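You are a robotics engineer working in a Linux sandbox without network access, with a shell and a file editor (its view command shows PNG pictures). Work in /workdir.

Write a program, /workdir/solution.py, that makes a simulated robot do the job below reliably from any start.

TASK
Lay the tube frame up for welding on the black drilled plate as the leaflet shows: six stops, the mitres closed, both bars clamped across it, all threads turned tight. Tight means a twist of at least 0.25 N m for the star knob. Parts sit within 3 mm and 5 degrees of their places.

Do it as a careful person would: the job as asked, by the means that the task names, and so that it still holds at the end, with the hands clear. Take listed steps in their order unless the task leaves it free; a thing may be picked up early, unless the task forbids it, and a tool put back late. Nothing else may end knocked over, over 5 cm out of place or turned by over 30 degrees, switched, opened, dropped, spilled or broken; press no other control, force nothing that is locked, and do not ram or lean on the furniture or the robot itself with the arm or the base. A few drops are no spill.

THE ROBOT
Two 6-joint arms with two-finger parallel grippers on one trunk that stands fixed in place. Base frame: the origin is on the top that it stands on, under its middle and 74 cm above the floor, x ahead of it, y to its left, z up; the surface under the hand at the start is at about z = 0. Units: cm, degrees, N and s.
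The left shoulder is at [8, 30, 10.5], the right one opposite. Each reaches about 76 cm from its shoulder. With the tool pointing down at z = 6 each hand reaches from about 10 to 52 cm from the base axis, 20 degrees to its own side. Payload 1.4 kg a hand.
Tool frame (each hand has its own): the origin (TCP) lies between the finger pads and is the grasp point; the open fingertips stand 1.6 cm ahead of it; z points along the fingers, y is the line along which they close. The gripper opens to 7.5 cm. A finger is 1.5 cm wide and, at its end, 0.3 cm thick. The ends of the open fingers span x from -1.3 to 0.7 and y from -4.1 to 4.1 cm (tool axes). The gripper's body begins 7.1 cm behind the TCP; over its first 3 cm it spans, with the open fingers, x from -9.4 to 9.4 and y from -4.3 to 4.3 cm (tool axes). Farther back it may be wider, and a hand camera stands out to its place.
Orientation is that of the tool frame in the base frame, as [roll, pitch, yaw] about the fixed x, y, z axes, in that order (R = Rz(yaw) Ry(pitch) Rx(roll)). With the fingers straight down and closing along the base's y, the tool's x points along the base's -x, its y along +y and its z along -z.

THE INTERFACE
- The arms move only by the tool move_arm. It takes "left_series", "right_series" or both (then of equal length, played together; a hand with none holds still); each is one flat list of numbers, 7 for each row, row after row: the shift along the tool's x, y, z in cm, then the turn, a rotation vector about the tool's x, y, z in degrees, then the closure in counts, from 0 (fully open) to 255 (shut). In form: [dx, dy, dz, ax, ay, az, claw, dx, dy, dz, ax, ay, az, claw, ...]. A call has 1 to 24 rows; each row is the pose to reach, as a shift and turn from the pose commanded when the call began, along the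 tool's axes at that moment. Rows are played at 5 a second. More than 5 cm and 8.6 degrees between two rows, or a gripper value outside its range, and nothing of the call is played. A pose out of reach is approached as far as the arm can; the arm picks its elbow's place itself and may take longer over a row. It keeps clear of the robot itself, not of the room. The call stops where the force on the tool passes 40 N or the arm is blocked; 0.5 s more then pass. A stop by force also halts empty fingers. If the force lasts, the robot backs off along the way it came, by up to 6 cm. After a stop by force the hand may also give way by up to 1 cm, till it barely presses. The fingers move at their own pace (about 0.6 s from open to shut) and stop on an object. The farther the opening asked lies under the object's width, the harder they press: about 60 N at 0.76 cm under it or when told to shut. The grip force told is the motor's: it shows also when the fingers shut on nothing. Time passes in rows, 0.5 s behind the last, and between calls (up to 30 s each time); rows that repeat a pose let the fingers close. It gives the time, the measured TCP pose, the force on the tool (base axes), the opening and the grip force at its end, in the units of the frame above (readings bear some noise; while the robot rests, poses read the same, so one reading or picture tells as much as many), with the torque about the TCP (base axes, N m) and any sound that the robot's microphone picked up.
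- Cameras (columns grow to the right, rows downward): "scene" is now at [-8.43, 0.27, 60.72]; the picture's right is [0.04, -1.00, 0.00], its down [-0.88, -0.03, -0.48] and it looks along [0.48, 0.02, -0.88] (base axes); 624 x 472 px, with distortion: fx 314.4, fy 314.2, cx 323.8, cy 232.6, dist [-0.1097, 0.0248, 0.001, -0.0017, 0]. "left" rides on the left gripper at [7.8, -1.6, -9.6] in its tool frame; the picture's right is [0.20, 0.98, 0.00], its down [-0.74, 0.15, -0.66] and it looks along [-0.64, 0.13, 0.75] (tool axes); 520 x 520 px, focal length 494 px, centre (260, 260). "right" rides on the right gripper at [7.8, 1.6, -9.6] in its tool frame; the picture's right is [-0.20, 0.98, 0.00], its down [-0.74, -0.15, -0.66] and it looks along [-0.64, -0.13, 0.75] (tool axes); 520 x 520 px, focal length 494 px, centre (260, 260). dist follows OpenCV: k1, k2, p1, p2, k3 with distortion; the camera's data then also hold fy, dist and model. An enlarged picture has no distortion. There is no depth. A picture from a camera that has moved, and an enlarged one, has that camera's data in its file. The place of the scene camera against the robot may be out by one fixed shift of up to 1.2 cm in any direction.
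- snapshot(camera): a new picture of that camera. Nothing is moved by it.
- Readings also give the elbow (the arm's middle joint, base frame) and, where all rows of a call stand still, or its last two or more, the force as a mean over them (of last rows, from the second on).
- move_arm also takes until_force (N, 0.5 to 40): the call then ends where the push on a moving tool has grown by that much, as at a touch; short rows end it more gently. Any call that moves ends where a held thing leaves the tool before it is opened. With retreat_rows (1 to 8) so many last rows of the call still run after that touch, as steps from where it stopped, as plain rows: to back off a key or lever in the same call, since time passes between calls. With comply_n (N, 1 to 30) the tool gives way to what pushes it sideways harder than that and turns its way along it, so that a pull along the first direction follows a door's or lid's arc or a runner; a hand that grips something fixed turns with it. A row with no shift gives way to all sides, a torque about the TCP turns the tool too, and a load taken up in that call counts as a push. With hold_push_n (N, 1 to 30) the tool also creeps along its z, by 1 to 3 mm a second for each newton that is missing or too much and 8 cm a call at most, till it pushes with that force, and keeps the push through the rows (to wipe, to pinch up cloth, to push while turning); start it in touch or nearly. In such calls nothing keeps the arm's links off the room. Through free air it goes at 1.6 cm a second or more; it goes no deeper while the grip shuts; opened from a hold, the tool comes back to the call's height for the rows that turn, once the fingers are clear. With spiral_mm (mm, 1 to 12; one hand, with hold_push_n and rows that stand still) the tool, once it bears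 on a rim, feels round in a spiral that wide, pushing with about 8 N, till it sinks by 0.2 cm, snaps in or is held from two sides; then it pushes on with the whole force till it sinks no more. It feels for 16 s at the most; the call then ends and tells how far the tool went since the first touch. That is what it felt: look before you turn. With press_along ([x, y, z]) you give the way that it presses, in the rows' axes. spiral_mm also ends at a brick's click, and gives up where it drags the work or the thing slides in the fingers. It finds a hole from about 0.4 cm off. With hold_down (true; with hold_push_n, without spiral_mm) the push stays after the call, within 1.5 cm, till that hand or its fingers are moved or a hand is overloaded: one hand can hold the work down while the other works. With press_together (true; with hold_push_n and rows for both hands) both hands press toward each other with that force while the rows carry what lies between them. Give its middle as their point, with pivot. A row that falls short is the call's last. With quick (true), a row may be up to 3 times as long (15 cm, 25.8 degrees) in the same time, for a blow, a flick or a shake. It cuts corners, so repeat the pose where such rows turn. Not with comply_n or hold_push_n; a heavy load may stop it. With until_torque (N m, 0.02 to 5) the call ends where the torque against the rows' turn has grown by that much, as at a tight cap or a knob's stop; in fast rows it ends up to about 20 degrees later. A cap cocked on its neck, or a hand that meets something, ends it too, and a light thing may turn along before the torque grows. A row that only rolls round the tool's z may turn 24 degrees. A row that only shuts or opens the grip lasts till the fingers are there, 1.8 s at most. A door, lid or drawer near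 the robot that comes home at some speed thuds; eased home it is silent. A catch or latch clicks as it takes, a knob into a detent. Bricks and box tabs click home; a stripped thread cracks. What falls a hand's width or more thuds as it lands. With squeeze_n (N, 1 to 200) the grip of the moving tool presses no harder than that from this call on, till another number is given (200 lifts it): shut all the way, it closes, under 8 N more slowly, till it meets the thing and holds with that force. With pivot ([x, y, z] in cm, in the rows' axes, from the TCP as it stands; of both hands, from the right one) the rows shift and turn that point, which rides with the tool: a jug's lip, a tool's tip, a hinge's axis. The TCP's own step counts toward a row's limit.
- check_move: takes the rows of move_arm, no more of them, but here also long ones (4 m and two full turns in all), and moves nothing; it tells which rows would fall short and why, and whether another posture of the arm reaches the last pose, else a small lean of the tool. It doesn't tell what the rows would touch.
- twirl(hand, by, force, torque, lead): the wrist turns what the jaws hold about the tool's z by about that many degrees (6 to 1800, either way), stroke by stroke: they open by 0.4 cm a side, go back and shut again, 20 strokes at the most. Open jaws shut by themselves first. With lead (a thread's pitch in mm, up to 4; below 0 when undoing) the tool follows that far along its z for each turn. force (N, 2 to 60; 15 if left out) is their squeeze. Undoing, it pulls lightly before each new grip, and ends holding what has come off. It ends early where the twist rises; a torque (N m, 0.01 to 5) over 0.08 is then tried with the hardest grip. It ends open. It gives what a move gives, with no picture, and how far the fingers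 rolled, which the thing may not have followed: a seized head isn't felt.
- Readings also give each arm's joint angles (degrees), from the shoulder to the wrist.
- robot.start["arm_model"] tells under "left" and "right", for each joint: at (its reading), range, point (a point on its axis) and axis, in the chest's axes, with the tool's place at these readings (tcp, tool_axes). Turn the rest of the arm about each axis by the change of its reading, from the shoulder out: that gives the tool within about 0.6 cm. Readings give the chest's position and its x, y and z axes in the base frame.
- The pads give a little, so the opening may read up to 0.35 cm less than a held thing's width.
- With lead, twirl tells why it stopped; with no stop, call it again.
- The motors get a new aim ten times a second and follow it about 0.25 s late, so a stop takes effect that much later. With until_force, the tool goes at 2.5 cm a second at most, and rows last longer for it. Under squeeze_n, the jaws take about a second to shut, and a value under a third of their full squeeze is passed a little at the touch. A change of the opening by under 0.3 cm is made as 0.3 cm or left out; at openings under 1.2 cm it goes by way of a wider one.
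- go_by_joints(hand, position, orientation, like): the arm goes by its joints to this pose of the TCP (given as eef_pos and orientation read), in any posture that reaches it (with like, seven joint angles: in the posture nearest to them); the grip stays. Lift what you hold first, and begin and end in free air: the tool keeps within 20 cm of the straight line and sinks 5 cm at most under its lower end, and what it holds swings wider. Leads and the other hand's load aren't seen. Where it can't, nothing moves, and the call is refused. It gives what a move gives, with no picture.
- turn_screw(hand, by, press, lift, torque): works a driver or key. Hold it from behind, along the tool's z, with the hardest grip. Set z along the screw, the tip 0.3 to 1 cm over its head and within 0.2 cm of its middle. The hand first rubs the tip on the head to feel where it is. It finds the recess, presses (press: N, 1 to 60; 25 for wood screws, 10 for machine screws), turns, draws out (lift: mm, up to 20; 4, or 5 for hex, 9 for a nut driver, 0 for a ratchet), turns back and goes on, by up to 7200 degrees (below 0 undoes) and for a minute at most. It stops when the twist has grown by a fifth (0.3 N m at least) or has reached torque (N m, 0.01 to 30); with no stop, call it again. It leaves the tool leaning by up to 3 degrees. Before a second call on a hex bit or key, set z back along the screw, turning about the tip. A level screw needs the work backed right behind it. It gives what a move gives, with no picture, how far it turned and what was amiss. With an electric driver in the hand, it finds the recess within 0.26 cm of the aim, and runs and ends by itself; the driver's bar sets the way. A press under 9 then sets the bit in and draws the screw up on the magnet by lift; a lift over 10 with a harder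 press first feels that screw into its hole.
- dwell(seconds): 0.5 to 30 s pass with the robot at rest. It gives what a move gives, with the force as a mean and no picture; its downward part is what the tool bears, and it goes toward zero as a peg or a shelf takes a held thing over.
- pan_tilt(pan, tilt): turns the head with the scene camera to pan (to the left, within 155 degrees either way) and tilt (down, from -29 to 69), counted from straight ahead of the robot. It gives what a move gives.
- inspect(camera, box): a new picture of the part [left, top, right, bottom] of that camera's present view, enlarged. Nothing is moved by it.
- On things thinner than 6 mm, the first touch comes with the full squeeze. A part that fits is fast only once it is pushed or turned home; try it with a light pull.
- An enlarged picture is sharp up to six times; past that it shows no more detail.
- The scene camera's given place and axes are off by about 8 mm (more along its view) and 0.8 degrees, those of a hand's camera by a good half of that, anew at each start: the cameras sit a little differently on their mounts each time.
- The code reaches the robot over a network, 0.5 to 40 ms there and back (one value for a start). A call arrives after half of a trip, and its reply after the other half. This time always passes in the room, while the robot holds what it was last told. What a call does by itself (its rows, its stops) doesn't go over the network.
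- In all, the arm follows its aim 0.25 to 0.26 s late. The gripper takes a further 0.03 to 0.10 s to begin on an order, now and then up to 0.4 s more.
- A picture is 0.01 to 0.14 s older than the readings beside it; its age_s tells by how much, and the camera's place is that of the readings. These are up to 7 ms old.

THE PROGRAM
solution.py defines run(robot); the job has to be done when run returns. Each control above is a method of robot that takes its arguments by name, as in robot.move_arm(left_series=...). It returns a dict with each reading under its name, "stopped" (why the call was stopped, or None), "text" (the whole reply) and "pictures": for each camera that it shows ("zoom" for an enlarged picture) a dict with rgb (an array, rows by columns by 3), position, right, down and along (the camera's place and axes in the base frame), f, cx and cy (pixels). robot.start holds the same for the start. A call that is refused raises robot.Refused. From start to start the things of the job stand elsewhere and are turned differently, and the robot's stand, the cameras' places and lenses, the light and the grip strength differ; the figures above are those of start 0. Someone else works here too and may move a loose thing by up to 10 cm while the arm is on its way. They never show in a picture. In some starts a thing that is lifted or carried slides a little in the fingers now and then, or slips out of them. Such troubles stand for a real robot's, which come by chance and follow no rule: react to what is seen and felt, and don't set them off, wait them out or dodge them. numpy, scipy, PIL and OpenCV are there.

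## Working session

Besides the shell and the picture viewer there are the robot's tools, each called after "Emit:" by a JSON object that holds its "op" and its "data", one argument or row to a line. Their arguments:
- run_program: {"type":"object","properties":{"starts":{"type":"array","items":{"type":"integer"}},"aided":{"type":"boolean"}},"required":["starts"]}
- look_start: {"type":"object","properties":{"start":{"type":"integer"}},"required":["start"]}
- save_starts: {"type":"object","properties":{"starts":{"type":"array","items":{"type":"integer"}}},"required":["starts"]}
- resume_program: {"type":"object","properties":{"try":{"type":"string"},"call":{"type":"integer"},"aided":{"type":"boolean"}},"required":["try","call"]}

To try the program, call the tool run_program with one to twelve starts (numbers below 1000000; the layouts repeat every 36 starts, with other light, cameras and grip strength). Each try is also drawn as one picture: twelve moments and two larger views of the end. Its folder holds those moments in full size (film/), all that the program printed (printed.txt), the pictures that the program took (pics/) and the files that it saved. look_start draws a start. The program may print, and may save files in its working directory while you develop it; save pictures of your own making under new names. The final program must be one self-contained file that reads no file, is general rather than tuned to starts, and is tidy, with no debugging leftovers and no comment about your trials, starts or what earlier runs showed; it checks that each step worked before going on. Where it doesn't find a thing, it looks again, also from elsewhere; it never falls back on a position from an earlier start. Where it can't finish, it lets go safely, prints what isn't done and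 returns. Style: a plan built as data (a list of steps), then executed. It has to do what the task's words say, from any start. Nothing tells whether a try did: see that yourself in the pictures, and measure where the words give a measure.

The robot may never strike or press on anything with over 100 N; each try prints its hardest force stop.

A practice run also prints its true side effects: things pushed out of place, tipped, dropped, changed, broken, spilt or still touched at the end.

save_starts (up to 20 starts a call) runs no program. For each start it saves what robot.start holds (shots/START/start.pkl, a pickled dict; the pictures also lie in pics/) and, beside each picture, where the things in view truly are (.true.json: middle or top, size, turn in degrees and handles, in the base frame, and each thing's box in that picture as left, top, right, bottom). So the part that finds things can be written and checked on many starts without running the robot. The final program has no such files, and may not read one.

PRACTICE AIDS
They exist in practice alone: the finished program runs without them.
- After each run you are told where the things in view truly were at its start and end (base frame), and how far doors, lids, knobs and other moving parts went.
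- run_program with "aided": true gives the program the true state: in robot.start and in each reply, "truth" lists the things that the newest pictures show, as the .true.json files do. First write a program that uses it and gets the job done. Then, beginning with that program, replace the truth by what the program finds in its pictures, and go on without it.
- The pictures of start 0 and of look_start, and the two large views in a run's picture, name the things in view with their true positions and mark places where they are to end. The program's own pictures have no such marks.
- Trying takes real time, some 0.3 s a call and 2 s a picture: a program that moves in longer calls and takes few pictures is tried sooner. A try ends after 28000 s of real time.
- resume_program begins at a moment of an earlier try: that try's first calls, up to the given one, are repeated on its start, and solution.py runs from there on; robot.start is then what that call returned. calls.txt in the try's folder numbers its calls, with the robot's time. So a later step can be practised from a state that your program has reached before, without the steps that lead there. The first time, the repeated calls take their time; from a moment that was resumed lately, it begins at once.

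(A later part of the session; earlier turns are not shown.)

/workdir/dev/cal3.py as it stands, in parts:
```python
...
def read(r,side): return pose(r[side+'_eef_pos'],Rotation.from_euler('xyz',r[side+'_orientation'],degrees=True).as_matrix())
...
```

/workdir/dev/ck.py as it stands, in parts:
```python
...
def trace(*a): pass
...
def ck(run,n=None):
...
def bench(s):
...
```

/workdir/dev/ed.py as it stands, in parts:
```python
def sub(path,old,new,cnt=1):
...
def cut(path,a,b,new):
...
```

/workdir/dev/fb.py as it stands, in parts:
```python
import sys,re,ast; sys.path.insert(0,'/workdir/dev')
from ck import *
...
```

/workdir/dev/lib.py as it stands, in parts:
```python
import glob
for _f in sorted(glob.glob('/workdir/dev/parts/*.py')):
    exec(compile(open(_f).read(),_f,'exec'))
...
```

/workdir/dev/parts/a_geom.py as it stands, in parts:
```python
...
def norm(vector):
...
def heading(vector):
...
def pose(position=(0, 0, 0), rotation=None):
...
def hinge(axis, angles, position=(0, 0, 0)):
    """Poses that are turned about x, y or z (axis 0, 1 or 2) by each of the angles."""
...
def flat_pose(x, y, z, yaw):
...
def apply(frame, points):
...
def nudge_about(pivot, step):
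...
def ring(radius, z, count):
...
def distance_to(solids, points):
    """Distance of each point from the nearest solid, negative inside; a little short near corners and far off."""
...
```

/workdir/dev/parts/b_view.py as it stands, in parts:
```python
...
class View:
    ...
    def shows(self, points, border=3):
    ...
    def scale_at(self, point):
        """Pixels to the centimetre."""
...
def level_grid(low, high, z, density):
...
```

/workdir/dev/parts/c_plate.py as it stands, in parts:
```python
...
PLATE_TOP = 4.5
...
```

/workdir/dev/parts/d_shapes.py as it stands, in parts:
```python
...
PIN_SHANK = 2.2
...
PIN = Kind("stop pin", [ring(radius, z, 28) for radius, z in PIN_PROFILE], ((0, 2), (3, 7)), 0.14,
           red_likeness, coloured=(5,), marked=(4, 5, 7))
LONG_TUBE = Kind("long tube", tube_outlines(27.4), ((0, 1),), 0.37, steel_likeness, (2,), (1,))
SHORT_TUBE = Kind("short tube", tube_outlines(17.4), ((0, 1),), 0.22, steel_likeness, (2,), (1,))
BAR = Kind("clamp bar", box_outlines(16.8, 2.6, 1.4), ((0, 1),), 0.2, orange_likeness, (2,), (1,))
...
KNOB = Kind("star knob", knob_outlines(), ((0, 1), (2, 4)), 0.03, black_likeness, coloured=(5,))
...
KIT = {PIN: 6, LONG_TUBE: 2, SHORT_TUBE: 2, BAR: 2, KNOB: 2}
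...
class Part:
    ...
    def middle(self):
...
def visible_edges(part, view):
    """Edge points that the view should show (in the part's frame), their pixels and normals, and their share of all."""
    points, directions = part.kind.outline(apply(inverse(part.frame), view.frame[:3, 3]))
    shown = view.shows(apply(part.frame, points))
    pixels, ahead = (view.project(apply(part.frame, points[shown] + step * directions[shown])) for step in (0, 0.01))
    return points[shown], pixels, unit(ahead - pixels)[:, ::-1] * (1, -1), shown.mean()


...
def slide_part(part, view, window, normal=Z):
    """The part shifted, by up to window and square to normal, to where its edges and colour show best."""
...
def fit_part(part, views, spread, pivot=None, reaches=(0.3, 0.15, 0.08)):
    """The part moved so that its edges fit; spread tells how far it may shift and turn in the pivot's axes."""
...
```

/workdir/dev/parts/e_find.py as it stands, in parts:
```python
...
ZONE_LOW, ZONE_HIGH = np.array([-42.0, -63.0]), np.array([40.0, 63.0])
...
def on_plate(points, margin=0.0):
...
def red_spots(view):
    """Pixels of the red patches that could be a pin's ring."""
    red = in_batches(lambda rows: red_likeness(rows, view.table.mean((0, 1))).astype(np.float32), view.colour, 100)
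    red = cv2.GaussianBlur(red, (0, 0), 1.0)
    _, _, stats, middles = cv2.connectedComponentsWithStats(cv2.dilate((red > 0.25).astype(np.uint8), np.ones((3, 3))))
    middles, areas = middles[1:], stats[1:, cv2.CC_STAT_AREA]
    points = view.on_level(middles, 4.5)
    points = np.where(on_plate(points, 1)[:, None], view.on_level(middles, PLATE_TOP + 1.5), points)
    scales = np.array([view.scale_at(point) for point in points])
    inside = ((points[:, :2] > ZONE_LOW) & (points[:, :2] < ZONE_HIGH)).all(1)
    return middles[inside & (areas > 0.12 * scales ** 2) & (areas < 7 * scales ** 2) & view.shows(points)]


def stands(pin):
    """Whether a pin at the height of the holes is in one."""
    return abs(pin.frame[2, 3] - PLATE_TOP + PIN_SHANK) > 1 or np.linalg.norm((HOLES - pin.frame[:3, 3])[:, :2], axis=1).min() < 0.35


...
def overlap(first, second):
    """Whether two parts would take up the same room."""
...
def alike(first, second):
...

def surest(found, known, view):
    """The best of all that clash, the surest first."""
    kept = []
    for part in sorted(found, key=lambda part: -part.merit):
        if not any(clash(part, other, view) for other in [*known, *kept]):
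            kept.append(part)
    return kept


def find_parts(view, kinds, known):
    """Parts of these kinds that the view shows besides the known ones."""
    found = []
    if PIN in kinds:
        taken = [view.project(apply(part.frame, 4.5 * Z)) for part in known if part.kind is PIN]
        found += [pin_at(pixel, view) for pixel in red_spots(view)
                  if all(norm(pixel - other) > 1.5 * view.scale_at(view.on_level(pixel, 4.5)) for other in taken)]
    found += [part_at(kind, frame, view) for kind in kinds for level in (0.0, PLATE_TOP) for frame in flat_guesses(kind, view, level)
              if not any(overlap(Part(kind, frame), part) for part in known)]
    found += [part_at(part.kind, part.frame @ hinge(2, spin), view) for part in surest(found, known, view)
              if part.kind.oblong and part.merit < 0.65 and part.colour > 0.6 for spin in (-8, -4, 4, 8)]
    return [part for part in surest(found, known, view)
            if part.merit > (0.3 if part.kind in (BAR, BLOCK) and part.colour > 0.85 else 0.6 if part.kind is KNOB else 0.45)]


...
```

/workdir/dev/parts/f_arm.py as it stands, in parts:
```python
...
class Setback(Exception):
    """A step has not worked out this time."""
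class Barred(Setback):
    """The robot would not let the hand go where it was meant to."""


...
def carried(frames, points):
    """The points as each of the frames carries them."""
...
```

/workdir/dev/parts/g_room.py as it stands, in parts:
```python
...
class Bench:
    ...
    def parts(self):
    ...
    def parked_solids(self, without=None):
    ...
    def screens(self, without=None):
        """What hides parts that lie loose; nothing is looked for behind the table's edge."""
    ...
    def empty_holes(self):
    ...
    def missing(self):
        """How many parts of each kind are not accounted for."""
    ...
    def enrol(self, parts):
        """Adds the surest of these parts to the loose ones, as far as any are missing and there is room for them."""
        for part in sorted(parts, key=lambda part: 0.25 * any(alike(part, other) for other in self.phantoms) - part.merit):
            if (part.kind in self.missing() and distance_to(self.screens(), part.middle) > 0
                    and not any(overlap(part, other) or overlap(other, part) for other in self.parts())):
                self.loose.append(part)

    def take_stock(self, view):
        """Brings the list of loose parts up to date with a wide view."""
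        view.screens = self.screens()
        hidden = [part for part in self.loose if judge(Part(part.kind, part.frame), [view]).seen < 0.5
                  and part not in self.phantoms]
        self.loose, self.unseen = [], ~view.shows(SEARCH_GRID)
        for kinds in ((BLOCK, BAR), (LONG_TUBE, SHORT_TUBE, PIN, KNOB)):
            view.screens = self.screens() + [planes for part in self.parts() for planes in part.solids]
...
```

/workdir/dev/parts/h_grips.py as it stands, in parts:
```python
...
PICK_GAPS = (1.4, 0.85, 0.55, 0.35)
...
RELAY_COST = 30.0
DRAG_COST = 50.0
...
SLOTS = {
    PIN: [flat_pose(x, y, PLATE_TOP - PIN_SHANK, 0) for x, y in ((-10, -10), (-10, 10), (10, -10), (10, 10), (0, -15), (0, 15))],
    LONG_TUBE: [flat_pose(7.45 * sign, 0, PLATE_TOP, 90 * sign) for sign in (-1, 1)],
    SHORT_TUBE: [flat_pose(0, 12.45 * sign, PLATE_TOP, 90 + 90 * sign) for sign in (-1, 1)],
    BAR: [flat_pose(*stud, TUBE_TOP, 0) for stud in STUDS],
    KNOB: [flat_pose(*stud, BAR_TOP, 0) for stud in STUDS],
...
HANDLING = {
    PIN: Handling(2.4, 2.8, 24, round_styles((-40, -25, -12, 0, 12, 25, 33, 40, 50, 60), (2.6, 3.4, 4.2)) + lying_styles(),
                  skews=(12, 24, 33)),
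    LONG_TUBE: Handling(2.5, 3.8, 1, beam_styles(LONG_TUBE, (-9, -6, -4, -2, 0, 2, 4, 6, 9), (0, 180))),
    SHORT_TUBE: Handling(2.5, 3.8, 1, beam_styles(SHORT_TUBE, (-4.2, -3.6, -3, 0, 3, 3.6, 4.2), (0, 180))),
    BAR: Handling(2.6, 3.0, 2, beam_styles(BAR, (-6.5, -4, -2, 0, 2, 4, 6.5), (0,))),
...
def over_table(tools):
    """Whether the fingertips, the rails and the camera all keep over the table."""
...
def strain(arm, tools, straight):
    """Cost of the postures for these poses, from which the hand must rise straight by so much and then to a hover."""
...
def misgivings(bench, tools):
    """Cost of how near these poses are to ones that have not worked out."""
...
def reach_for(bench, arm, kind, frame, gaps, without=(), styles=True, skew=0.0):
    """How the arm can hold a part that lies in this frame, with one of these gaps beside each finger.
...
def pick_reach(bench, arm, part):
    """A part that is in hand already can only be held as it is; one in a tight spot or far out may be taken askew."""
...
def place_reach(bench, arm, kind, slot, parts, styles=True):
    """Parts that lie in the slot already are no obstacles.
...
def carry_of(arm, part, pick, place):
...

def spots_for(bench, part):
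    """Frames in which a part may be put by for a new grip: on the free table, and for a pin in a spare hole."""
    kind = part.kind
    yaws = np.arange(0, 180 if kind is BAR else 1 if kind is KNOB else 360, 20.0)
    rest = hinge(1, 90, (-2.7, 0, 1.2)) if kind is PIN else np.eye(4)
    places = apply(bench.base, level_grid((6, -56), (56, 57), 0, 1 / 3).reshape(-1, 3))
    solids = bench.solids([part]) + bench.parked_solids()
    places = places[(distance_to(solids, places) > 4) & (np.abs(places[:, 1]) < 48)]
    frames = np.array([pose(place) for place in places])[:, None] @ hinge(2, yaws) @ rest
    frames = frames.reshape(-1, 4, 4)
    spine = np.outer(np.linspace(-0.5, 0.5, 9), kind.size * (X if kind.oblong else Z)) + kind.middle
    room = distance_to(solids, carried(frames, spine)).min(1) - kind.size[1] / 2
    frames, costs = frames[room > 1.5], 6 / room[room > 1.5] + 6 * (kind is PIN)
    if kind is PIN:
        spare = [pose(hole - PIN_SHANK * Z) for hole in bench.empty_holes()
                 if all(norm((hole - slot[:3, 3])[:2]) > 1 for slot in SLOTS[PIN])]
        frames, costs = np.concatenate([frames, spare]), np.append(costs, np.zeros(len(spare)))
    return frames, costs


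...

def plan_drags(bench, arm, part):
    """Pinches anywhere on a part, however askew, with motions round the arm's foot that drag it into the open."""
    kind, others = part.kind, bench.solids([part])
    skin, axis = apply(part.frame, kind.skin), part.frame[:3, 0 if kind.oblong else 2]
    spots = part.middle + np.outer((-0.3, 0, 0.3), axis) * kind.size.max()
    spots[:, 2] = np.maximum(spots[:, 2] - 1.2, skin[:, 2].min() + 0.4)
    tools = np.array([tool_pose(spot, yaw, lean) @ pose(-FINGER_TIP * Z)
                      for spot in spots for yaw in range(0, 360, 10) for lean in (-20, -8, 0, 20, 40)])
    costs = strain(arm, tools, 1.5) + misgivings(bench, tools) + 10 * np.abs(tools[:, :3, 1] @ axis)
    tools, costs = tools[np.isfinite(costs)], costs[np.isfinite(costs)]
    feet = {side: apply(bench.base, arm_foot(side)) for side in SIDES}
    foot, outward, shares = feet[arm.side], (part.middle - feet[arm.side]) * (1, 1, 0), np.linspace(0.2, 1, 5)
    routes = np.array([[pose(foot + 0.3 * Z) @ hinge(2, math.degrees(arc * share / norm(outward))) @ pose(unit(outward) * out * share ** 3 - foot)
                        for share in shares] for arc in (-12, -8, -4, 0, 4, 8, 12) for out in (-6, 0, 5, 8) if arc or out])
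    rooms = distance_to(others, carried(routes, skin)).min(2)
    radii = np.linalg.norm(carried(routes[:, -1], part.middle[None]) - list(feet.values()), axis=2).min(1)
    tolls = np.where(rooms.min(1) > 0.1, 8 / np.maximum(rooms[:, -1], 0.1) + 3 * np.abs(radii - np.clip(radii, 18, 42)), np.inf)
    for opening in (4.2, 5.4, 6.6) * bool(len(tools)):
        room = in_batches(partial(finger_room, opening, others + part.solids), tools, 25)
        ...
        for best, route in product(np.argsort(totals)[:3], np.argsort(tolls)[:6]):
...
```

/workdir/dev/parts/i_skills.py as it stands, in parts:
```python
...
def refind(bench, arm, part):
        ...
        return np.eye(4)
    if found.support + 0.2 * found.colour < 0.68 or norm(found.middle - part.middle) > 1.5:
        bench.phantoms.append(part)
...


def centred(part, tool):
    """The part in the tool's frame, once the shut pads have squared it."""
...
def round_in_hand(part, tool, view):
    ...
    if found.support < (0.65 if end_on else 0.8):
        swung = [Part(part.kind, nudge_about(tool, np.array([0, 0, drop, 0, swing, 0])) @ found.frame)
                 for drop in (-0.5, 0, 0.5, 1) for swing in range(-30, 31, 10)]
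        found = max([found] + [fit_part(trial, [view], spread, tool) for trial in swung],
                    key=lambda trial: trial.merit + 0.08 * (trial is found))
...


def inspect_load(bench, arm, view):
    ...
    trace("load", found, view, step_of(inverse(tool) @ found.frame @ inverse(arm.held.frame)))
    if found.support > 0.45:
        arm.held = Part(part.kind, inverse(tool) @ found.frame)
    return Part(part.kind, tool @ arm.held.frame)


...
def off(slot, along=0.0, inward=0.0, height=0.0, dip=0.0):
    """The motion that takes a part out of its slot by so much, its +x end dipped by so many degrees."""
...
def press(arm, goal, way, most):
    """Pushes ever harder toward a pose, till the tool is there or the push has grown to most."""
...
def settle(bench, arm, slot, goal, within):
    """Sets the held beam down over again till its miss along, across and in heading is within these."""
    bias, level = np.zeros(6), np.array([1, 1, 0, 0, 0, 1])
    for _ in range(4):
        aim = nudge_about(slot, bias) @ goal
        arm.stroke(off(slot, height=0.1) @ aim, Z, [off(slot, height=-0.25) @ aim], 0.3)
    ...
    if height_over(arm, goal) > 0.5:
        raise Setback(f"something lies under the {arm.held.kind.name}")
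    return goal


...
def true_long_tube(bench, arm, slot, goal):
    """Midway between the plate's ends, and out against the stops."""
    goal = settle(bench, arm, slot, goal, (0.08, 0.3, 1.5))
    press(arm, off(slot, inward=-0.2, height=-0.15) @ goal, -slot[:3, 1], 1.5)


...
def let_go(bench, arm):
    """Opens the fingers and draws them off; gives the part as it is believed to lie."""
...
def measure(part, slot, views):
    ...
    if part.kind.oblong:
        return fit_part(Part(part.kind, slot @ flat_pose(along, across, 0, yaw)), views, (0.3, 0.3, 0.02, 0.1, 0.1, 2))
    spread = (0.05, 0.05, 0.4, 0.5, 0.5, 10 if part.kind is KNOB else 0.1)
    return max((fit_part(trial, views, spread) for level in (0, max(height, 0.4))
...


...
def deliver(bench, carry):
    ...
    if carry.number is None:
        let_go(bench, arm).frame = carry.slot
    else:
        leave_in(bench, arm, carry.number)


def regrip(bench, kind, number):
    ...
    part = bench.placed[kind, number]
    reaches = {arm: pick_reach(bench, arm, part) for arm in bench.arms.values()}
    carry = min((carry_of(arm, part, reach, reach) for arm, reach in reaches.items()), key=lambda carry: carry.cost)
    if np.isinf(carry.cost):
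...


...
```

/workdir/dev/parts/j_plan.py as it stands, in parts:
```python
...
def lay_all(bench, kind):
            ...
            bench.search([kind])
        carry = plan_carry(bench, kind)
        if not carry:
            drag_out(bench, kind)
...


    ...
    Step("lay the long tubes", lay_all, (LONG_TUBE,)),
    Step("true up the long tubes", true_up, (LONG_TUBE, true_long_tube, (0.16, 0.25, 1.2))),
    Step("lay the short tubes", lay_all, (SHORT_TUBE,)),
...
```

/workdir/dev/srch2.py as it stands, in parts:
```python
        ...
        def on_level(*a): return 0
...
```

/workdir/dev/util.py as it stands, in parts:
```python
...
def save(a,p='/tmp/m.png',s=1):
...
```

Emit:
{"op": "resume_program", "data": {
  "try": "045_start126",
  "call": 377,
  "aided": true
}}

```text
start 126: the program ran to its end; ended at 985 s after 261 calls; force stops 0; side effects: none; picture: runs/046_start126/film.png
truly, at the start (base frame, cm): stop pin middle [12.1, -3.6, 2.7], turned -102.0 degrees; stop pin middle [21.0, -23.2, 2.7], turned 134.0 degrees; stop pin middle [31.8, -18.3, 2.7], turned -90.0 degrees; stop pin middle [15.8, -15.2, 1.2], turned 126.0 degrees; stop pin middle [51.6, -29.1, 2.7], turned 81.0 degrees; long mitred tube middle [34.5, 26.3, 1.3], turned 176.0 degrees; long mitred tube middle [36.0, 31.5, 1.3], turned 1.0 degrees; short mitred tube middle [27.6, 37.8, 1.3], turned -172.0 degrees; orange clamp bar middle [25.2, -37.4, 0.7], turned -80.0 degrees; orange clamp bar middle [44.7, -26.8, 0.7], turned 174.0 degrees; star knob middle [55.6, -37.1, 1.5], turned -4.0 degrees; frame leaflet middle [64.5, 10.2, 13.3], turned -90.0 degrees
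truly, at the end (base frame, cm): stop pin middle [24.5, 11.0, 5.0], turned -62.0 degrees; stop pin middle [24.5, -9.0, 5.0], turned 146.0 degrees; stop pin middle [34.5, -14.0, 5.0], turned -169.0 degrees; stop pin middle [44.5, 11.0, 5.0], turned -11.0 degrees; stop pin middle [34.5, 16.0, 5.0], turned -29.0 degrees; long mitred tube middle [42.1, 1.2, 5.8], turned 90.0 degrees; long mitred tube middle [26.9, 1.0, 5.8], turned -90.0 degrees; orange clamp bar middle [25.2, -37.4, 0.7], turned -80.0 degrees; orange clamp bar middle [44.7, -26.8, 0.7], turned 174.0 degrees; star knob middle [27.5, -43.9, 1.5], turned 178.0 degrees; star knob middle [55.6, -37.1, 1.5], turned -4.0 degrees; frame leaflet middle [64.5, 10.2, 13.3], turned -90.0 degrees
.02  8.74] q [40.6  42.   43.51 76.71 15.19 46.69] F [-4.1, -2.6, -2.1]
regrip 0 right
  grip    along -0.04 across -0.15 s0.91 tool [ 0.08 -0.17  2.41] q [59.52 21.75 89.08 56.4   5.31 30.32] F [1.2, 2.4, 3.2]
  settle  along -0.02 across  0.04 s0.96 tool [0.09 0.04 2.44] q [59.17 21.47 89.39 55.9   5.58 31.  ] F [0.8, 0.3, -0.5]
  press   along -0.06 across -0.17 s0.94 tool [ 0.01 -0.16  2.4 ] q [59.48 21.47 89.49 55.89  5.62 30.27] F [2.0, -0.1, 0.6]
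  relax   along -0.08 across -0.17 s0.92 tool [ 0.03 -0.1   2.48] q [59.37 21.43 89.5  55.9   5.5  30.28] F [0.0, 0.8, 1.2]
  open    along -0.08 across -0.17 s0.90 tool [ 0.03 -0.11  2.47] q [59.4  21.47 89.47 55.92  5.49 30.27] F [0.5, 0.2, -0.4]
  rise    along -0.05 across -0.16 s0.98 tool [-0.02 -0.17  8.33] q [59.41 21.71 75.8  69.78  5.7  30.58] F [-1.0, -2.6, -1.9]
regrip 1 right
  grip    along  0.06 across  0.00 s0.93 tool [0.03 0.06 2.41] q [40.99 38.18 64.19 59.68 15.18 47.61] F [-0.3, 1.1, -0.1]
  settle  along -0.06 across  0.01 s0.98 tool [-0.06  0.05  2.47] q [40.99 37.4  65.51 58.61 14.89 47.4 ] F [1.3, 0.9, 0.6]
  press   along  0.20 across -0.15 s0.98 tool [ 0.13 -0.17  2.49] q [40.69 38.39 63.8  59.52 14.99 47.58] F [0.1, 1.6, -1.8]
  relax   along  0.21 across -0.15 s0.96 tool [ 0.24 -0.14  2.53] q [40.8  38.46 63.81 59.54 15.   47.49] F [0.0, 1.2, 0.6]
  open    along  0.20 across -0.15 s0.97 tool [ 0.24 -0.13  2.51] q [40.8  38.48 63.81 59.54 15.02 47.49] F [-0.1, 0.5, 0.8]
  rise    along  0.21 across -0.14 s0.96 tool [ 0.3  -0.09  8.39] q [40.84 41.6  45.02 75.23 15.11 47.57] F [-5.2, -4.6, -4.2]
regrip 0 left
  grip    along -0.02 across -0.17 s0.86 tool [ 0.04 -0.22  2.48] q [-55.1   19.06  92.6   58.93  -7.81 -35.71] F [-1.3, 1.3, 0.3]
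  settle  along -0.03 across  0.04 s0.85 tool [0.05 0.02 2.49] q [-54.81  19.21  92.37  58.86  -7.92 -36.2 ] F [1.5, -2.1, 2.4]
  press   along  0.00 across -0.17 s0.87 tool [ 0.15 -0.22  2.54] q [-55.33  19.1   92.4   59.01  -8.3  -35.8 ] F [3.3, -0.6, 0.3]
  relax   along  0.00 across -0.16 s0.93 tool [ 0.13 -0.19  2.57] q [-55.28  19.13  92.41  59.    -8.16 -35.82] F [-1.4, 0.4, -1.4]
  open    along  0.01 across -0.17 s0.90 tool [ 0.14 -0.2   2.57] q [-55.32  19.13  92.41  58.99  -8.12 -35.8 ] F [-0.3, 2.3, -1.6]
  rise    along -0.00 across -0.16 s0.96 tool [ 0.18 -0.25  8.76] q [-54.94  18.73  78.81  72.99  -8.3  -36.29] F [-1.4, 2.5, -0.7]
1099s cpu 24 [('move', 104, 227, 691), ('snap', 35, 36, 0), ('chec', 6, 1, 18), ('insp', 116, 142, 0)]
```

```bash
cd /workdir/runs/046_start126; head -20 printed.txt | cut -c1-150
```

```text
lay 0
  settle  along  0.06 across -0.06 s0.85 tool [ 2.15 -0.08  2.42] q [-59.03  31.42  75.61  71.8   -1.91 -32.32] F [-0.1, -0.9, -1.8]
  press   along -0.03 across -0.09 s0.82 tool [ 2.05 -0.19  2.38] q [-59.1   31.46  75.69  72.09  -2.09 -32.46] F [-0.9, 2.0, -1.8]
  relax   along -0.07 across -0.08 s0.93 tool [ 2.15 -0.18  2.42] q [-59.16  31.45  75.69  71.84  -2.14 -32.41] F [0.0, 0.5, -0.7]
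  open    along -0.01 across -0.09 s0.85 tool [ 2.08 -0.24  2.47] q [-59.19  31.48  75.57  72.19  -2.11 -32.41] F [0.0, 1.2, -0.2]
  rise    along -0.04 across -0.08 s0.94 tool [ 1.98 -0.37  8.59] q [-59.07  32.68  59.8   87.43  -2.17 -32.62] F [-2.7, 4.9, -2.5]
regrip 0 right
  grip    along -0.04 across -0.13 s0.96 tool [-0.01 -0.22  2.54] q [59.7  21.87 88.56 56.67  5.11 30.32] F [0.3, 0.1, 3.2]
  settle  along -0.03 across -0.06 s0.96 tool [-0.01 -0.05  2.63] q [59.49 21.69 88.66 56.57  5.29 30.81] F [0.9, 1.0, 0.7]
  press   along -0.04 across -0.17 s0.93 tool [-0.08 -0.18  2.63] q [59.63 21.67 88.71 56.61  5.49 30.34] F [2.3, 2.7, 0.5]
  relax   along -0.04 across -0.16 s0.94 tool [-0.07 -0.13  2.68] q [59.59 21.7  88.72 56.63  5.29 30.32] F [0.6, 0.4, 0.3]
  open    along -0.04 across -0.16 s0.94 tool [-0.06 -0.12  2.68] q [59.58 21.69 88.72 56.64  5.28 30.33] F [0.8, -0.5, -0.2]
  rise    along -0.02 across -0.16 s0.99 tool [-0.1  -0.24  8.56] q [59.67 21.92 75.02 70.42  5.49 30.61] F [-2.0, -1.4, -1.7]
regrip 1 right
  grip    along  0.09 across -0.09 s0.95 tool [ 0.08 -0.05  2.56] q [40.99 38.47 63.35 60.17 15.09 47.62] F [3.0, 2.2, 1.2]
  settle  along  0.03 across -0.10 s0.98 tool [ 0.03 -0.07  2.67] q [40.9  37.85 64.2  59.37 15.   46.74] F [4.8, 3.0, -1.1]
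  press   along  0.07 across -0.27 s0.99 tool [ 0.   -0.18  2.77] q [40.51 38.51 62.98 60.38 15.01 47.01] F [-2.2, -0.7, -2.6]
  relax   along  0.01 across -0.12 s0.99 tool [ 0.08 -0.11  2.7 ] q [40.61 38.6  63.19 60.38 15.11 47.01] F [-0.5, 0.4, -0.4]
  open    along  0.03 across -0.11 s0.98 tool [ 0.11 -0.1   2.67] q [40.69 38.62 63.22 60.31 14.99 46.98] F [2.2, 2.3, 0.8]
  rise    along  0.03 across -0.10 s0.97 tool [ 0.06 -0.02  8.74] q [40.6  42.   43.51 76.71 15.19 46.69] F [-4.1, -2.6, -2.1]
```

```bash
cd /workdir/runs; python3 - <<'E'
import glob,re,collections
seen={}
for d in sorted(glob.glob('0[2-4]*_*')):
    try: L=open(d+'/trace.txt').read().split('\n')
    except: continue
    k=None;n=0;ev=[];g=0
    for l in L:
        if ' carry ' in l: k=l.split()[2][:5]
        if ' grip ' in l: n+=1; g=int(l[1:l.index(']')])
        if 'SETBACK' in l and ('left the tool' in l or 'does not hold' in l): ev.append(f"{k}#{n}+{int(l[1:l.index(']')])-g}{'' if 'left the' in l else 'h'}")
    if n>=5 or ev: print(d,n,ev, end=' || ')
E
```

```text
026_start0 11 [] || 028_start0 16 [] || 028_start1 6 [] || 028_start2 5 [] || 028_start4 17 [] || 028_start5 5 [] || 028_start8 10 [] || 034_start12 16 [] || 034_start17 19 [] || 034_start18 22 ['short#10+2'] || 034_start24 21 [] || 034_start25 19 [] || 034_start28 16 ['stop#6+1'] || 034_start3 5 [] || 034_start30 24 [] || 034_start31 20 [] || 040_start3 1 ['stop#1+1'] || 041_start16 16 [] || 041_start17 17 [] || 041_start28 18 [] || 041_start3 21 [] || 041_start31 20 ['long#8+1'] || 043_start11 18 [] || 043_start12 18 [] || 043_start13 22 [] || 043_start14 6 ['stop#5+3'] || 043_start17 18 [] || 043_start19 19 [] || 043_start20 18 [] || 043_start22 18 [] || 043_start23 13 [] || 043_start24 19 [] || 044_start108 19 [] || 044_start109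 26 ['stop#4+1', 'short#11+1', 'clamp#21+1'] || 044_start110 8 ['stop#4+4h', 'stop#4+5', 'stop#5+1'] || 044_start112 19 [] || 044_start113 23 ['stop#1+2', 'stop#4+2'] || 044_start114 20 ['clamp#15+1'] || 044_start115 16 [] || 044_start116 19 [] || 044_start117 19 [] || 044_start118 16 [] || 044_start14 17 [] || 044_start23 16 [] || 045_start123 42 [] || 045_start126 11 ['stop#1+2'] || 045_start129 12 [] || 045_start133 9 ['stop#4+1', 'stop#6+2'] || 045_start134 14 [] || 045_start135 13 [] || 045_start137 15 [] || 045_start138 43 ['stop#39+4'] || 045_start140 10 [] || 045_start142 13 [] || 046_start126 6 [] || 
```

```bash
cd /workdir/dev; cp -r parts parts_bak8; cat ed.py; cat > /tmp/e1.py <<'E'
import sys; sys.path.insert(0,'/workdir/dev')
from ed import *
P='/workdir/dev/parts/'
# A: long tube set down against the stops, measured last
sub(P+'i_skills.py','''    goal = settle(bench, arm, slot, goal, (0.08, 0.3, 1.5))
    press(arm, off(slot, inward=-0.2, height=-0.15) @ goal, -slot[:3, 1], 1.5)
''','''    outward = off(slot, inward=-0.13)
    settle(bench, arm, outward @ slot, outward @ goal, (0.08, 0.07, 0.6))
''')
sub(P+'i_skills.py','''    for _ in range(4):
        aim = nudge_about(slot, bias) @ goal''','''    for _ in range(6):
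        aim = nudge_about(slot, bias) @ goal''')
sub(P+'i_skills.py','''        raise Setback(f"something lies under the {arm.held.kind.name}")
    return goal
''','''        raise Setback(f"something lies under the {arm.held.kind.name}")
''')
sub(P+'i_skills.py','''        return fit_part(Part(part.kind, slot @ flat_pose(along, across, 0, yaw)), views, (0.3, 0.3, 0.02, 0.1, 0.1, 2))
''','''        trials = [fit_part(Part(part.kind, slot @ flat_pose(along + shift, across, 0, yaw)), views, (0.3, 0.3, 0.02, 0.1, 0.1, 2))
                  for shift in (0, -0.45, 0.45)]
        return max(trials, key=lambda found: found.support + 0.03 * (found is trials[0]))
''')
sub(P+'j_plan.py','(0.16, 0.25, 1.2)','(0.14, 0.25, 1.2)')
sub(P+'d_shapes.py','* (1, -1), shown.mean()','* (1, -1), shown.sum() / max(len(shown), 1)')
# C: the other length
sub(P+'e_find.py','''def surest(found''','''def sized(part, view):
    """A tube that shows one end only may be of the other length; gives the one that fits clearly better."""
    if part.kind not in (LONG_TUBE, SHORT_TUBE) or part.ends > 0.9:
        return part
    other = SHORT_TUBE if part.kind is LONG_TUBE else LONG_TUBE
    rivals = [fit_part(Part(other, part.frame @ pose(sign * (other.size - part.kind.size) / 2)), [view], (0.5, 0.2, 0.03, 0.1, 0.1, 2))
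              for sign in (-1, 1)]
    trace("sized", part, part.ends, *[(round(r.support, 2), round(float(r.colour), 2), round(r.ends, 2)) for r in rivals])
    return max([part] + rivals, key=lambda tube: tube.support * tube.colour * (1 + tube.ends) + 0.3 * (tube is part))


def surest(found''')
sub(P+'e_find.py','''    return [part for part in surest(found, known, view)
            if''','''    return [sized(part, view) for part in surest(found, known, view)
            if''')
sub(P+'g_room.py','''        """Adds the surest of these parts to the loose ones, as far as any are missing and there is room for them."""
        for part in sorted(parts, key=lambda part: 0.25 * any(alike(part, other) for other in self.phantoms) - part.merit):
            if (part.kind in self.missing() and distance_to(self.screens(), part.middle) > 0
                    and not any(overlap(part, other) or overlap(other, part) for other in self.parts())):
                self.loose.append(part)
''','''        """Adds the surest of these parts to the loose ones, as far as any are missing and there is room for them.

        A beam whose two ends have been seen also takes the place of one that showed only one.
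        """
        for part in sorted(parts, key=lambda part: 0.25 * any(alike(part, other) for other in self.phantoms) - part.merit):
            if distance_to(self.screens(), part.middle) < 0 or any(overlap(part, other) or overlap(other, part) for other in self.parts()):
                continue
            unsure = [other for other in self.loose if other.kind is part.kind and other.ends < 0.8 < min(part.ends, part.support)]
            if unsure and part.kind not in self.missing():
                self.loose.remove(min(unsure, key=lambda other: other.merit))
            if part.kind in self.missing():
                self.loose.append(part)
''')
sub(P+'i_skills.py','''    if found.support + 0.2 * found.colour < 0.68 or''','''    other = sized(found, view)
    if other.kind is not part.kind and part in bench.loose:
        bench.loose.remove(part)
        bench.enrol([other])
        raise Barred(f"what was taken for a {part.kind.name} is a {other.kind.name}")
    if found.support + 0.2 * found.colour < 0.68 or''')
sub(P+'f_arm.py','"""The robot would not let the hand go where it was meant to."""','"""The hand cannot go on as it was meant to, but nothing has been disturbed."""')
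# D: pin in hand
cut(P+'i_skills.py','''        swung = [Part(part.kind, nudge_about(tool, np.array([0, 0, drop, 0, swing, 0])) @ found.frame)''','''        found = max([found] + [fit_part(trial, [view], spread, tool)''','''        swung = [Part(part.kind, nudge_about(tool, np.array([0, 0, drop, 0, swing, 0])) @ part.frame)
                 for drop in (-0.5, 0.5, 1.5) for swing in range(-50, 51, 10)]
        swung = [Part(part.kind, tool @ centred(slide_part(trial, view, 1.5, view.frame[:3, 2]), tool).frame) for trial in swung]
''')
sub(P+'i_skills.py','''    if found.support > 0.45:
        arm.held''','''    if found.support > 0.55:
        arm.held''')
# E: two red rings in one patch
cut(P+'e_find.py','''    _, _, stats, middles = cv2.connectedComponentsWithStats''','''def stands(pin)''','''    count, labels, stats, middles = cv2.connectedComponentsWithStats(cv2.dilate((red > 0.25).astype(np.uint8), np.ones((3, 3))))
    points = view.on_level(middles, 4.5)
    points = np.where(on_plate(points, 1)[:, None], view.on_level(middles, PLATE_TOP + 1.5), points)
    scales = np.array([view.scale_at(point) for point in points])
    areas = stats[:, cv2.CC_STAT_AREA] / scales ** 2
    inside = ((points[:, :2] > ZONE_LOW) & (points[:, :2] < ZONE_HIGH)).all(1)
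    spots = []
    for label in np.flatnonzero(inside & (areas > 0.12) & (areas < 9) & view.shows(points)):
        spreads, axes = np.linalg.eigh(np.cov(np.nonzero(labels == label)[::-1]))
        steps = (-1, 1) if spreads[1] > scales[label] ** 2 else (0,)
        spots += [middles[label] + step * math.sqrt(spreads[1]) * axes[:, 1] for step in steps]
    return spots


''')
sub(P+'e_find.py','"""Pixels of the red patches that could be a pin\'s ring."""','"""Pixels of the red patches that could be a pin\'s ring; a long patch may be two."""')
sub(P+'e_find.py','    count, labels, stats','    _, labels, stats')
E
python3 /tmp/e1.py; grep -n "def round_in_hand" -A16 parts/i_skills.py; cat lib.py fb.py
```

```text
def sub(path,old,new,cnt=1):
    path='/workdir/dev/'+path; s=open(path).read(); assert s.count(old)>=1,(path,old[:60]); open(path,'w').write(s.replace(old,new) if cnt==0 else s.replace(old,new,cnt))
def cut(path,a,b,new):
    path='/workdir/dev/'+path; s=open(path).read(); i=s.index(a); j=s.index(b,i) if b else len(s); open(path,'w').write(s[:i]+new+s[j:])
177:def round_in_hand(part, tool, view):
178-    """A held pin or knob as the hand's view shows it; seen end on, a slight swing between the pads does not show."""
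179-    part = Part(part.kind, tool @ centred(part, tool).frame)
180-    end_on = angle_between(part.frame[:3, 2], view.frame[:3, 3] - part.middle) < 22
181-    spread = (0.25, 0.06, 0.25, 0.6, 0.3 if end_on else 4, 8 if part.kind is KNOB else 0.6)
182-    found = max((fit_part(trial, [view], spread, tool) for trial in spins_of(part)), key=lambda trial: trial.merit)
183-    if found.support < (0.65 if end_on else 0.8):
184-        swung = [Part(part.kind, nudge_about(tool, np.array([0, 0, drop, 0, swing, 0])) @ found.frame)
185-                 for drop in (-0.5, 0, 0.5, 1) for swing in range(-30, 31, 10)]
186-        found = max([found] + [fit_part(trial, [view], spread, tool) for trial in swung],
187-                    key=lambda trial: trial.merit + 0.08 * (trial is found))
188-    return found
189-
190-
191-def inspect_load(bench, arm, view):
192-    """Finds anew how the part sits in the fingers; gives it as it hangs in the room."""
193-    check_grip(arm, arm.held)
import glob
for _f in sorted(glob.glob('/workdir/dev/parts/*.py')):
    exec(compile(open(_f).read(),_f,'exec'))
from util import *
import sys,re,ast; sys.path.insert(0,'/workdir/dev')
from ck import *
from pano import pano
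import io,contextlib,time
NAME={'stop p':PIN,'long m':LONG_TUBE,'short ':SHORT_TUBE,'orange':BAR,'star k':KNOB}
def run_of(s): return [r for r in (x.split('/')[-1] for x in sorted(glob.glob(f'/workdir/runs/*_start{s}'))) if 28<=int(r[:3])<=31][-1]
def first_ck(r):
    ns=sorted(int(f.split('_')[-1][:-4]) for f in glob.glob(f'/workdir/runs/{r}/ck_*.pkl')); return ck(r,ns[0])
def truth(r):
    T=[ast.literal_eval(l.split('truth ',1)[1]) for l in open(f'/workdir/runs/{r}/trace.txt') if '] truth ' in l][:2]; out=[]
    for t in T[0]+T[1]:
        if t[0] in NAME and t[1:4] not in [o[1:4] for o in out]: out.append(t)
    for cam in ('scene','left','right'):
        f=f"/workdir/shots/{r.split('start')[1]}/pics/000_{cam}.true.json"
        for x in json.load(open(f))['things'] if glob.glob(f) else []:
            t=(x['name'][:6],*x['centre'],x['yaw'],x.get('tilt'))
            if t[0] in NAME and t[1:4] not in [o[1:4] for o in out]: out.append(t)
    return out
def view_of(r,b):
    v=View.__new__(View); v.__dict__.update(pickle.load(open(f'/workdir/dev/b/v{r.split("start")[1]}.pkl','rb')))
    for k in ('table','colour','grey','shade'): v.__dict__.pop(k,None)
    return v
def report(s,b,T):
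    left=list(b.loose); out=f'{s}: n={len(T)} '; errs=[]
    for t in T:
        c=[p for p in left if p.kind is NAME[t[0]] and norm(apply(inverse(b.base),p.middle)-t[1:4])<2]
        if not c: out+=f' MISS{t}'; continue
        p=c[0]; left.remove(p); errs.append(norm(apply(inverse(b.base),p.middle)-t[1:4]))
        if t[5] or p.tilt>3 or p.merit<0.6: out+=f' [{t[0]} {t[1:3]} tilt {t[5]}/{p.tilt:.0f} m{p.merit:.2f}]'
    for p in left:
        if p.kind is not BLOCK: out+=f' EXTRA({p.kind.name},{apply(inverse(b.base),p.middle).round(1)},{p.merit:.2f})'
    if not any(p.kind is BLOCK for p in b.loose): out+=' NOBLOCK'
    print(out,f'err {max(errs):.2f}',flush=True)
if __name__=='__main__':
    redo=sys.argv[1]=='redo'
    for s in (map(int,sys.argv[2:]) if sys.argv[2:] else range(36)):
        r=run_of(s); b=first_ck(r); b.dice=np.random.default_rng(0)
        b.loose=[]; b.placed={}; b.phantoms=[]; b.failures=[]; b.carry=None; b.tight=set()
        for a in b.arms.values(): a.q=a.parked.copy()
        t0=time.time(); v=view_of(r,b); b.take_stock(v); print(f'{time.time()-t0:.0f}s',end=' ')
        report(s,b,truth(r)); objs={id(v):k for k,v in vars(lib).items() if isinstance(v,(Kind,type)) and getattr(v,'__module__',None)=='lib'}; objs[id(b.robot)]='robot'
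        class P(pickle.Pickler):
            def persistent_id(s,o): return objs.get(id(o))
        b.head.wide.__dict__={k:v for k,v in b.head.wide.__dict__.items() if k not in ('colour','grey','shade')}
        P(open(f'/workdir/dev/b/{s}.pkl','wb')).dump(b)Traceback (most recent call last):
  File "/tmp/e1.py", line 5, in <module>
    sub(P+'i_skills.py','''    goal = settle(bench, arm, slot, goal, (0.08, 0.3, 1.5))
    ~~~^^^^^^^^^^^^^^^^^^^^^^^^^^^^^^^^^^^^^^^^^^^^^^^^^^^^^^^^^^^^^^^^^^^^^^^^^^^^^^^
        press(arm, off(slot, inward=-0.2, height=-0.15) @ goal, -slot[:3, 1], 1.5)
        ^^^^^^^^^^^^^^^^^^^^^^^^^^^^^^^^^^^^^^^^^^^^^^^^^^^^^^^^^^^^^^^^^^^^^^^^^^
    ''','''    outward = off(slot, inward=-0.13)
    ^^^^^^^^^^^^^^^^^^^^^^^^^^^^^^^^^^^^^^^^^^^^
        settle(bench, arm, outward @ slot, outward @ goal, (0.08, 0.07, 0.6))
        ^^^^^^^^^^^^^^^^^^^^^^^^^^^^^^^^^^^^^^^^^^^^^^^^^^^^^^^^^^^^^^^^^^^^^
    ''')
    ^^^^
  File "/workdir/dev/ed.py", line 2, in sub
    path='/workdir/dev/'+path; s=open(path).read(); assert s.count(old)>=1,(path,old[:60]); open(path,'w').write(s.replace(old,new) if cnt==0 else s.replace(old,new,cnt))
                                 ~~~~^^^^^^
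FileNotFoundError: [Errno 2] No such file or directory: '/workdir/dev//workdir/dev/parts/i_skills.py'
```

```bash
cd /workdir/dev; sed -i "s#P='/workdir/dev/parts/'#P='parts/'#" /tmp/e1.py; python3 /tmp/e1.py; cat > /tmp/e2.py <<'E'
import sys; sys.path.insert(0,'/workdir/dev')
from ed import *
P='parts/'
cut(P+'h_grips.py','def spots_for(bench, part):','def plan_drags(','''def spare_holes(bench):
    return [pose(hole - PIN_SHANK * Z) for hole in bench.empty_holes() if all(norm((hole - slot[:3, 3])[:2]) > 1 for slot in SLOTS[PIN])]


def spots_for(bench, part, shunned):
    """Frames in which a part may be put by for a new grip: on the free table, and for a pin in a spare hole."""
    kind = part.kind
    yaws = np.arange(0, 180 if kind is BAR else 1 if kind is KNOB else 360, 20.0)
    rest = hinge(1, 90, (-2.7, 0, 1.2)) if kind is PIN else np.eye(4)
    places = apply(bench.base, level_grid((6, -56), (56, 57), 0, 1 / 3).reshape(-1, 3))
    solids = bench.solids([part]) + bench.parked_solids() + [planes - (0, 0, 0, 5) for planes in shunned]
    places = places[(distance_to(solids, places) > 4) & (np.abs(places[:, 1]) < 48)]
    frames = np.array([pose(place) for place in places])[:, None] @ hinge(2, yaws) @ rest
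    frames = frames.reshape(-1, 4, 4)
    spine = np.outer(np.linspace(-0.5, 0.5, 9), kind.size * (X if kind.oblong else Z)) + kind.middle
    room = distance_to(solids, carried(frames, spine)).min(1) - kind.size[1] / 2
    frames, costs = frames[room > 1.5], 6 / room[room > 1.5] + 6 * (kind is PIN)
    if kind is PIN and not shunned and not (bench.carry and bench.carry.setbacks > 3):
        frames, costs = np.concatenate([frames, spare_holes(bench)]), np.append(costs, np.zeros(len(spare_holes(bench))))
    return frames, costs + misgivings(bench, frames)


def rough_costs(arm, kind, frames, style_costs):
    """What it costs at best to reach each of the frames with one of the cheapest styles, things around aside."""
    handling = HANDLING[kind]
    spins = handling.spins[::max(1, len(handling.spins) // 8)]
    costs, tries = np.full(len(frames), np.inf), np.zeros(len(frames))
    for style in np.argsort(style_costs)[:np.isfinite(style_costs).sum()]:
        tools = frames[:, None] @ spins @ handling.grips[style]
        able = over_table(tools) & (np.abs(tools[..., 2, 1]) < 0.1) & (tries < 10)[:, None]
        cost = np.full(able.shape, np.inf)
        cost[able] = strain(arm, tools[able], 1.5)
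        costs, tries = np.minimum(costs, cost.min(1) + style_costs[style]), tries + able.any(1)
    return costs


def remoteness(frames):
    """Stands in for the cost of getting a part into a slot from frames in which no grip will do it."""
    return 60 + np.linalg.norm(frames[..., :2, 3] - (-20, 0), axis=-1) / 2


def plan_relay(bench, part, picks, places, limit=np.inf, shunned=()):
    """A carry to a spot, well off the shunned solids, from which the rest of the part's way costs less than limit."""
    kind, own = part.kind, HANDLING[part.kind].costs
    ends = {arm: own + np.min([place.cost for (other, _), place in places.items() if other is arm], 0) for arm in picks}
    if kind is PIN and part.tilt > 45:
        for arm, hole in product(picks, spare_holes(bench)[::2]):
            ends[arm] = np.minimum(ends[arm], own + 15 + place_reach(bench, arm, kind, hole, [part], own > 4.5).cost)
    frames, costs = spots_for(bench, part, shunned)
    there = np.min([rough_costs(arm, kind, frames, pick.cost + own) for arm, pick in picks.items()], 0)
    onward = np.min([remoteness(frames), *(rough_costs(arm, kind, frames, ends[arm]) for arm in picks)], 0)
    rough = np.where(onward < limit, costs + there + onward, np.inf)
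    options = []
    for spot in np.argsort(rough)[:30]:
        if np.isinf(rough[spot]) or sum(carry.cost < 60 for carry in options) >= 3:
            break
        carry = min((carry_of(arm, part, pick, place_reach(bench, arm, kind, frames[spot], [part], np.isfinite(pick.cost)))
                     for arm, pick in picks.items()), key=lambda carry: carry.cost)
        if np.isfinite(carry.cost):
            rest = min(remoteness(frames[spot]),
                       *((reach_for(bench, arm, kind, frames[spot], PICK_GAPS, [part]).cost + ends[arm]).min() for arm in picks))
            carry.cost += costs[spot] + rest
            options += [carry] * bool(rest < limit)
    return min(options, key=lambda carry: carry.cost, default=None)


def open_slots(bench, kind):
    return {number: slot for number, slot in enumerate(SLOTS[kind]) if (kind, number) not in bench.placed}


def picks_of(bench, part):
    return {arm: pick_reach(bench, arm, part) for arm in bench.arms.values()}


def places_of(bench, kind, parts):
    return {(arm, number): place_reach(bench, arm, kind, slot, parts)
            for arm in bench.arms.values() for number, slot in open_slots(bench, kind).items()}


def plan_carry(bench, kind):
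    """The next carry of a part of this kind: into an open slot where one grip does it, else to a spot between, if any."""
    if bench.carry and bench.carry.part.kind is not kind:
        return plan_aside(bench, bench.carry.part, kind)
    parts = [bench.carry.part] if bench.carry else [part for part in bench.loose if part.kind is kind]
    numbers, places = list(open_slots(bench, kind)), places_of(bench, kind, parts)
    picks = {part: picks_of(bench, part) for part in parts}
    direct = [[min((carry_of(arm, part, pick, places[arm, number]) for arm, pick in picks[part].items()), key=lambda carry: carry.cost)
               for number in numbers] for part in parts]
    for carry in (carry for row in direct for carry in row):
        blocked = any(overlap(other, Part(kind, carry.slot)) for other in bench.loose if other is not carry.part)
        if blocked or bench.carry and bench.carry.setbacks >= 2:
            carry.cost = np.inf
    costs = np.array([[min(carry.cost, RELAY_COST) for carry in row] for row in direct]).reshape(len(parts), len(numbers))
    for row, column in sorted(zip(*linear_sum_assignment(costs)), key=lambda pair: costs[pair]):
        part, carry = parts[row], direct[row][column]
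        if min(pick.cost.min() for pick in picks[part].values()) > DRAG_COST:
            continue
        carry.number = numbers[column]
        limit = min(carry.cost - 8, np.inf if bench.carry else remoteness(part.frame) - 2)
        relay = plan_relay(bench, part, picks[part], places, limit) if carry.cost >= RELAY_COST else None
        if relay and relay.cost < carry.cost + 10:
            return relay
        if np.isfinite(carry.cost):
            return carry
    return None


def claimed(bench, kind):
    """The solids of the loose parts of a kind, and of its open slots."""
    parts = [part for part in bench.loose if part.kind is kind] + [Part(kind, slot) for slot in open_slots(bench, kind).values()]
    return [planes for part in parts for planes in part.solids]


def plan_aside(bench, part, kind):
    """A carry that takes a part out of the way of another kind."""
    return plan_relay(bench, part, picks_of(bench, part), places_of(bench, part.kind, [part]), shunned=claimed(bench, kind))


def plan_clearing(bench, kind):
    """A carry that takes away the nearest of the parts that hem in those of this kind, if any."""
    gaps = {part: distance_to(claimed(bench, kind), apply(part.frame, part.kind.skin)).min()
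            for part in bench.loose if part.kind in KIT and part.kind is not kind and not bench.carry}
    carries = (plan_aside(bench, part, kind) for part in sorted(gaps, key=gaps.get) if gaps[part] < 4.5)
    return next(filter(None, carries), None)


''')
sub(P+'j_plan.py','carry = plan_carry(bench, kind)\n','carry = plan_carry(bench, kind) or plan_clearing(bench, kind)\n')
sub(P+'i_skills.py','''        let_go(bench, arm).frame = carry.slot
''','''        let_go(bench, arm).frame = carry.slot
        bench.failures.append(carry.slot)
''')
sub(P+'i_skills.py','''    reaches = {arm: pick_reach(bench, arm, part) for arm in bench.arms.values()}
    carry = min((carry_of(arm, part, reach, reach) for arm, reach in reaches.items())''','''    carry = min((carry_of(arm, part, pick, pick) for arm, pick in picks_of(bench, part).items())''')
E
python3 /tmp/e2.py; cat > /tmp/t.py <<'E'
import sys,time; sys.path.insert(0,'/workdir/dev')
from ck import *
def show(c):
    print(None if not c else (c.part.kind.name,c.arm.side,c.number,round(c.cost,1),c.part.frame[:3,3].round(1),c.slot[:3,3].round(1),c.slot[:3,2].round(1),c.style),f'{time.time()-t:.0f}s',flush=True)
def fix(b): b.arms['left'].other,b.arms['right'].other=b.arms['right'],b.arms['left']; return b
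b=fix(ck('045_start138',248))
for _ in range(4):
    t=time.time(); c=plan_carry(b,PIN); show(c)
    if not c or c.number is not None: break
    c.part.frame=c.slot; b.failures.append(c.slot)
b=fix(ck('044_start110',306))
for _ in range(5):
    t=time.time(); c=plan_carry(b,PIN) or plan_clearing(b,PIN); show(c)
    if not c: break
    c.part.frame=c.slot; b.failures.append(c.slot)
    if c.number is not None: b.loose.remove(c.part); b.placed[PIN,c.number]=c.part
    if not open_slots(b,PIN): break
E
OMP_NUM_THREADS=1 python3 /tmp/t.py
```

```text
('stop pin', 'right', None, np.float64(48.0), array([  8.1, -29.3,   1.2]), array([-30.5, -22.9,   1.2]), array([0.9, 0.3, 0. ]), np.int64(58)) 7s
('stop pin', 'right', None, np.float64(25.5), array([-30.5, -22.9,   1.2]), array([-10. ,   5. ,   2.3]), array([0., 0., 1.]), np.int64(52)) 9s
('stop pin', 'left', None, np.float64(21.3), array([-10. ,   5. ,   2.3]), array([-10. ,   0. ,   2.3]), array([ 0., -0.,  1.]), np.int64(13)) 8s
('stop pin', 'left', None, np.float64(21.6), array([-10. ,   0. ,   2.3]), array([-5. , 10. ,  2.3]), array([ 0., -0.,  1.]), np.int64(13)) 7s
('long tube', 'left', None, np.float64(22.5), array([ 2.7, 22.5, -0. ]), array([-19.2,  -9.1,  -0. ]), array([ 0., -0.,  1.]), np.int64(176)) 3s
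('stop pin', 'left', None, np.float64(38.4), array([-0.3, 20.8,  1.2]), array([20.6, 44.4,  1.2]), array([-0.2, -1. ,  0. ]), np.int64(30)) 4s
('stop pin', 'left', 3, np.float64(15.7), array([20.6, 44.4,  1.2]), array([10. , 10. ,  2.3]), array([-0., -0.,  1.]), np.int64(54)) 0s
```

```bash
cd /workdir/dev; cat > /tmp/t2.py <<'E'
import sys,time; sys.path.insert(0,'/workdir/dev')
from ck import *
b=ck('045_start138',248)
print(open_slots(b,PIN).keys())
for p in b.loose: print(p.kind.name,p.middle.round(1),round(p.merit,2),heading(p.frame[:3,0]).round())
for k,r in places_of(b,PIN,[]).items(): print(k[0].side,k[1],r.cost.round())
E
OMP_NUM_THREADS=1 python3 /tmp/t2.py; python3 -c "
import sys;sys.path.insert(0,'/workdir/dev')
from util import *
f=sorted(glob.glob('/workdir/runs/045_start138/tr/pano*.jpg'))
save(np.vstack([np.array(Image.open(x).resize((1300,884)))[130:780] for x in f[:2]]))"
```

```text
dict_keys([5])
clamp bar [ -6.2 -36.3   0.7] 0.92 8.0
blue block [ -4.5 -26.4   1.4] 0.73 180.0
clamp bar [ -9.6 -49.1   0.7] 0.56 121.0
stop pin [ 10.8 -29.4   1.2] 0.73 178.0
star knob [ 18.  -37.5   1.5] 0.73 34.0
star knob [ 13.4 -46.4   1.5] 0.72 12.0
short tube [ 0.3 55.4  1.2] 0.68 156.0
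short tube [ 5.8 29.2  1.3] 0.65 -179.0
long tube [-2.6 15.   5.8] 0.47 -0.0
long tube [-14.9  35.9   1.2] 0.64 -176.0
left 5 [inf inf inf inf inf inf inf inf inf  9. 10. 10.  9.  9.  9.  9.  9.  9.  9.  9.  9. inf  9. 12. inf inf inf inf inf inf inf inf inf inf inf inf inf inf inf inf inf inf
 inf inf inf inf inf inf inf inf inf inf inf inf inf inf inf inf inf inf inf inf inf inf inf inf]
right 5 [inf inf inf inf inf inf inf inf inf inf inf inf inf inf inf inf inf inf inf inf inf inf inf inf inf inf inf inf inf inf inf inf inf inf inf inf inf inf inf inf inf inf
 inf inf inf inf inf inf inf inf inf inf inf inf inf inf inf inf inf inf inf inf inf inf inf inf]
```

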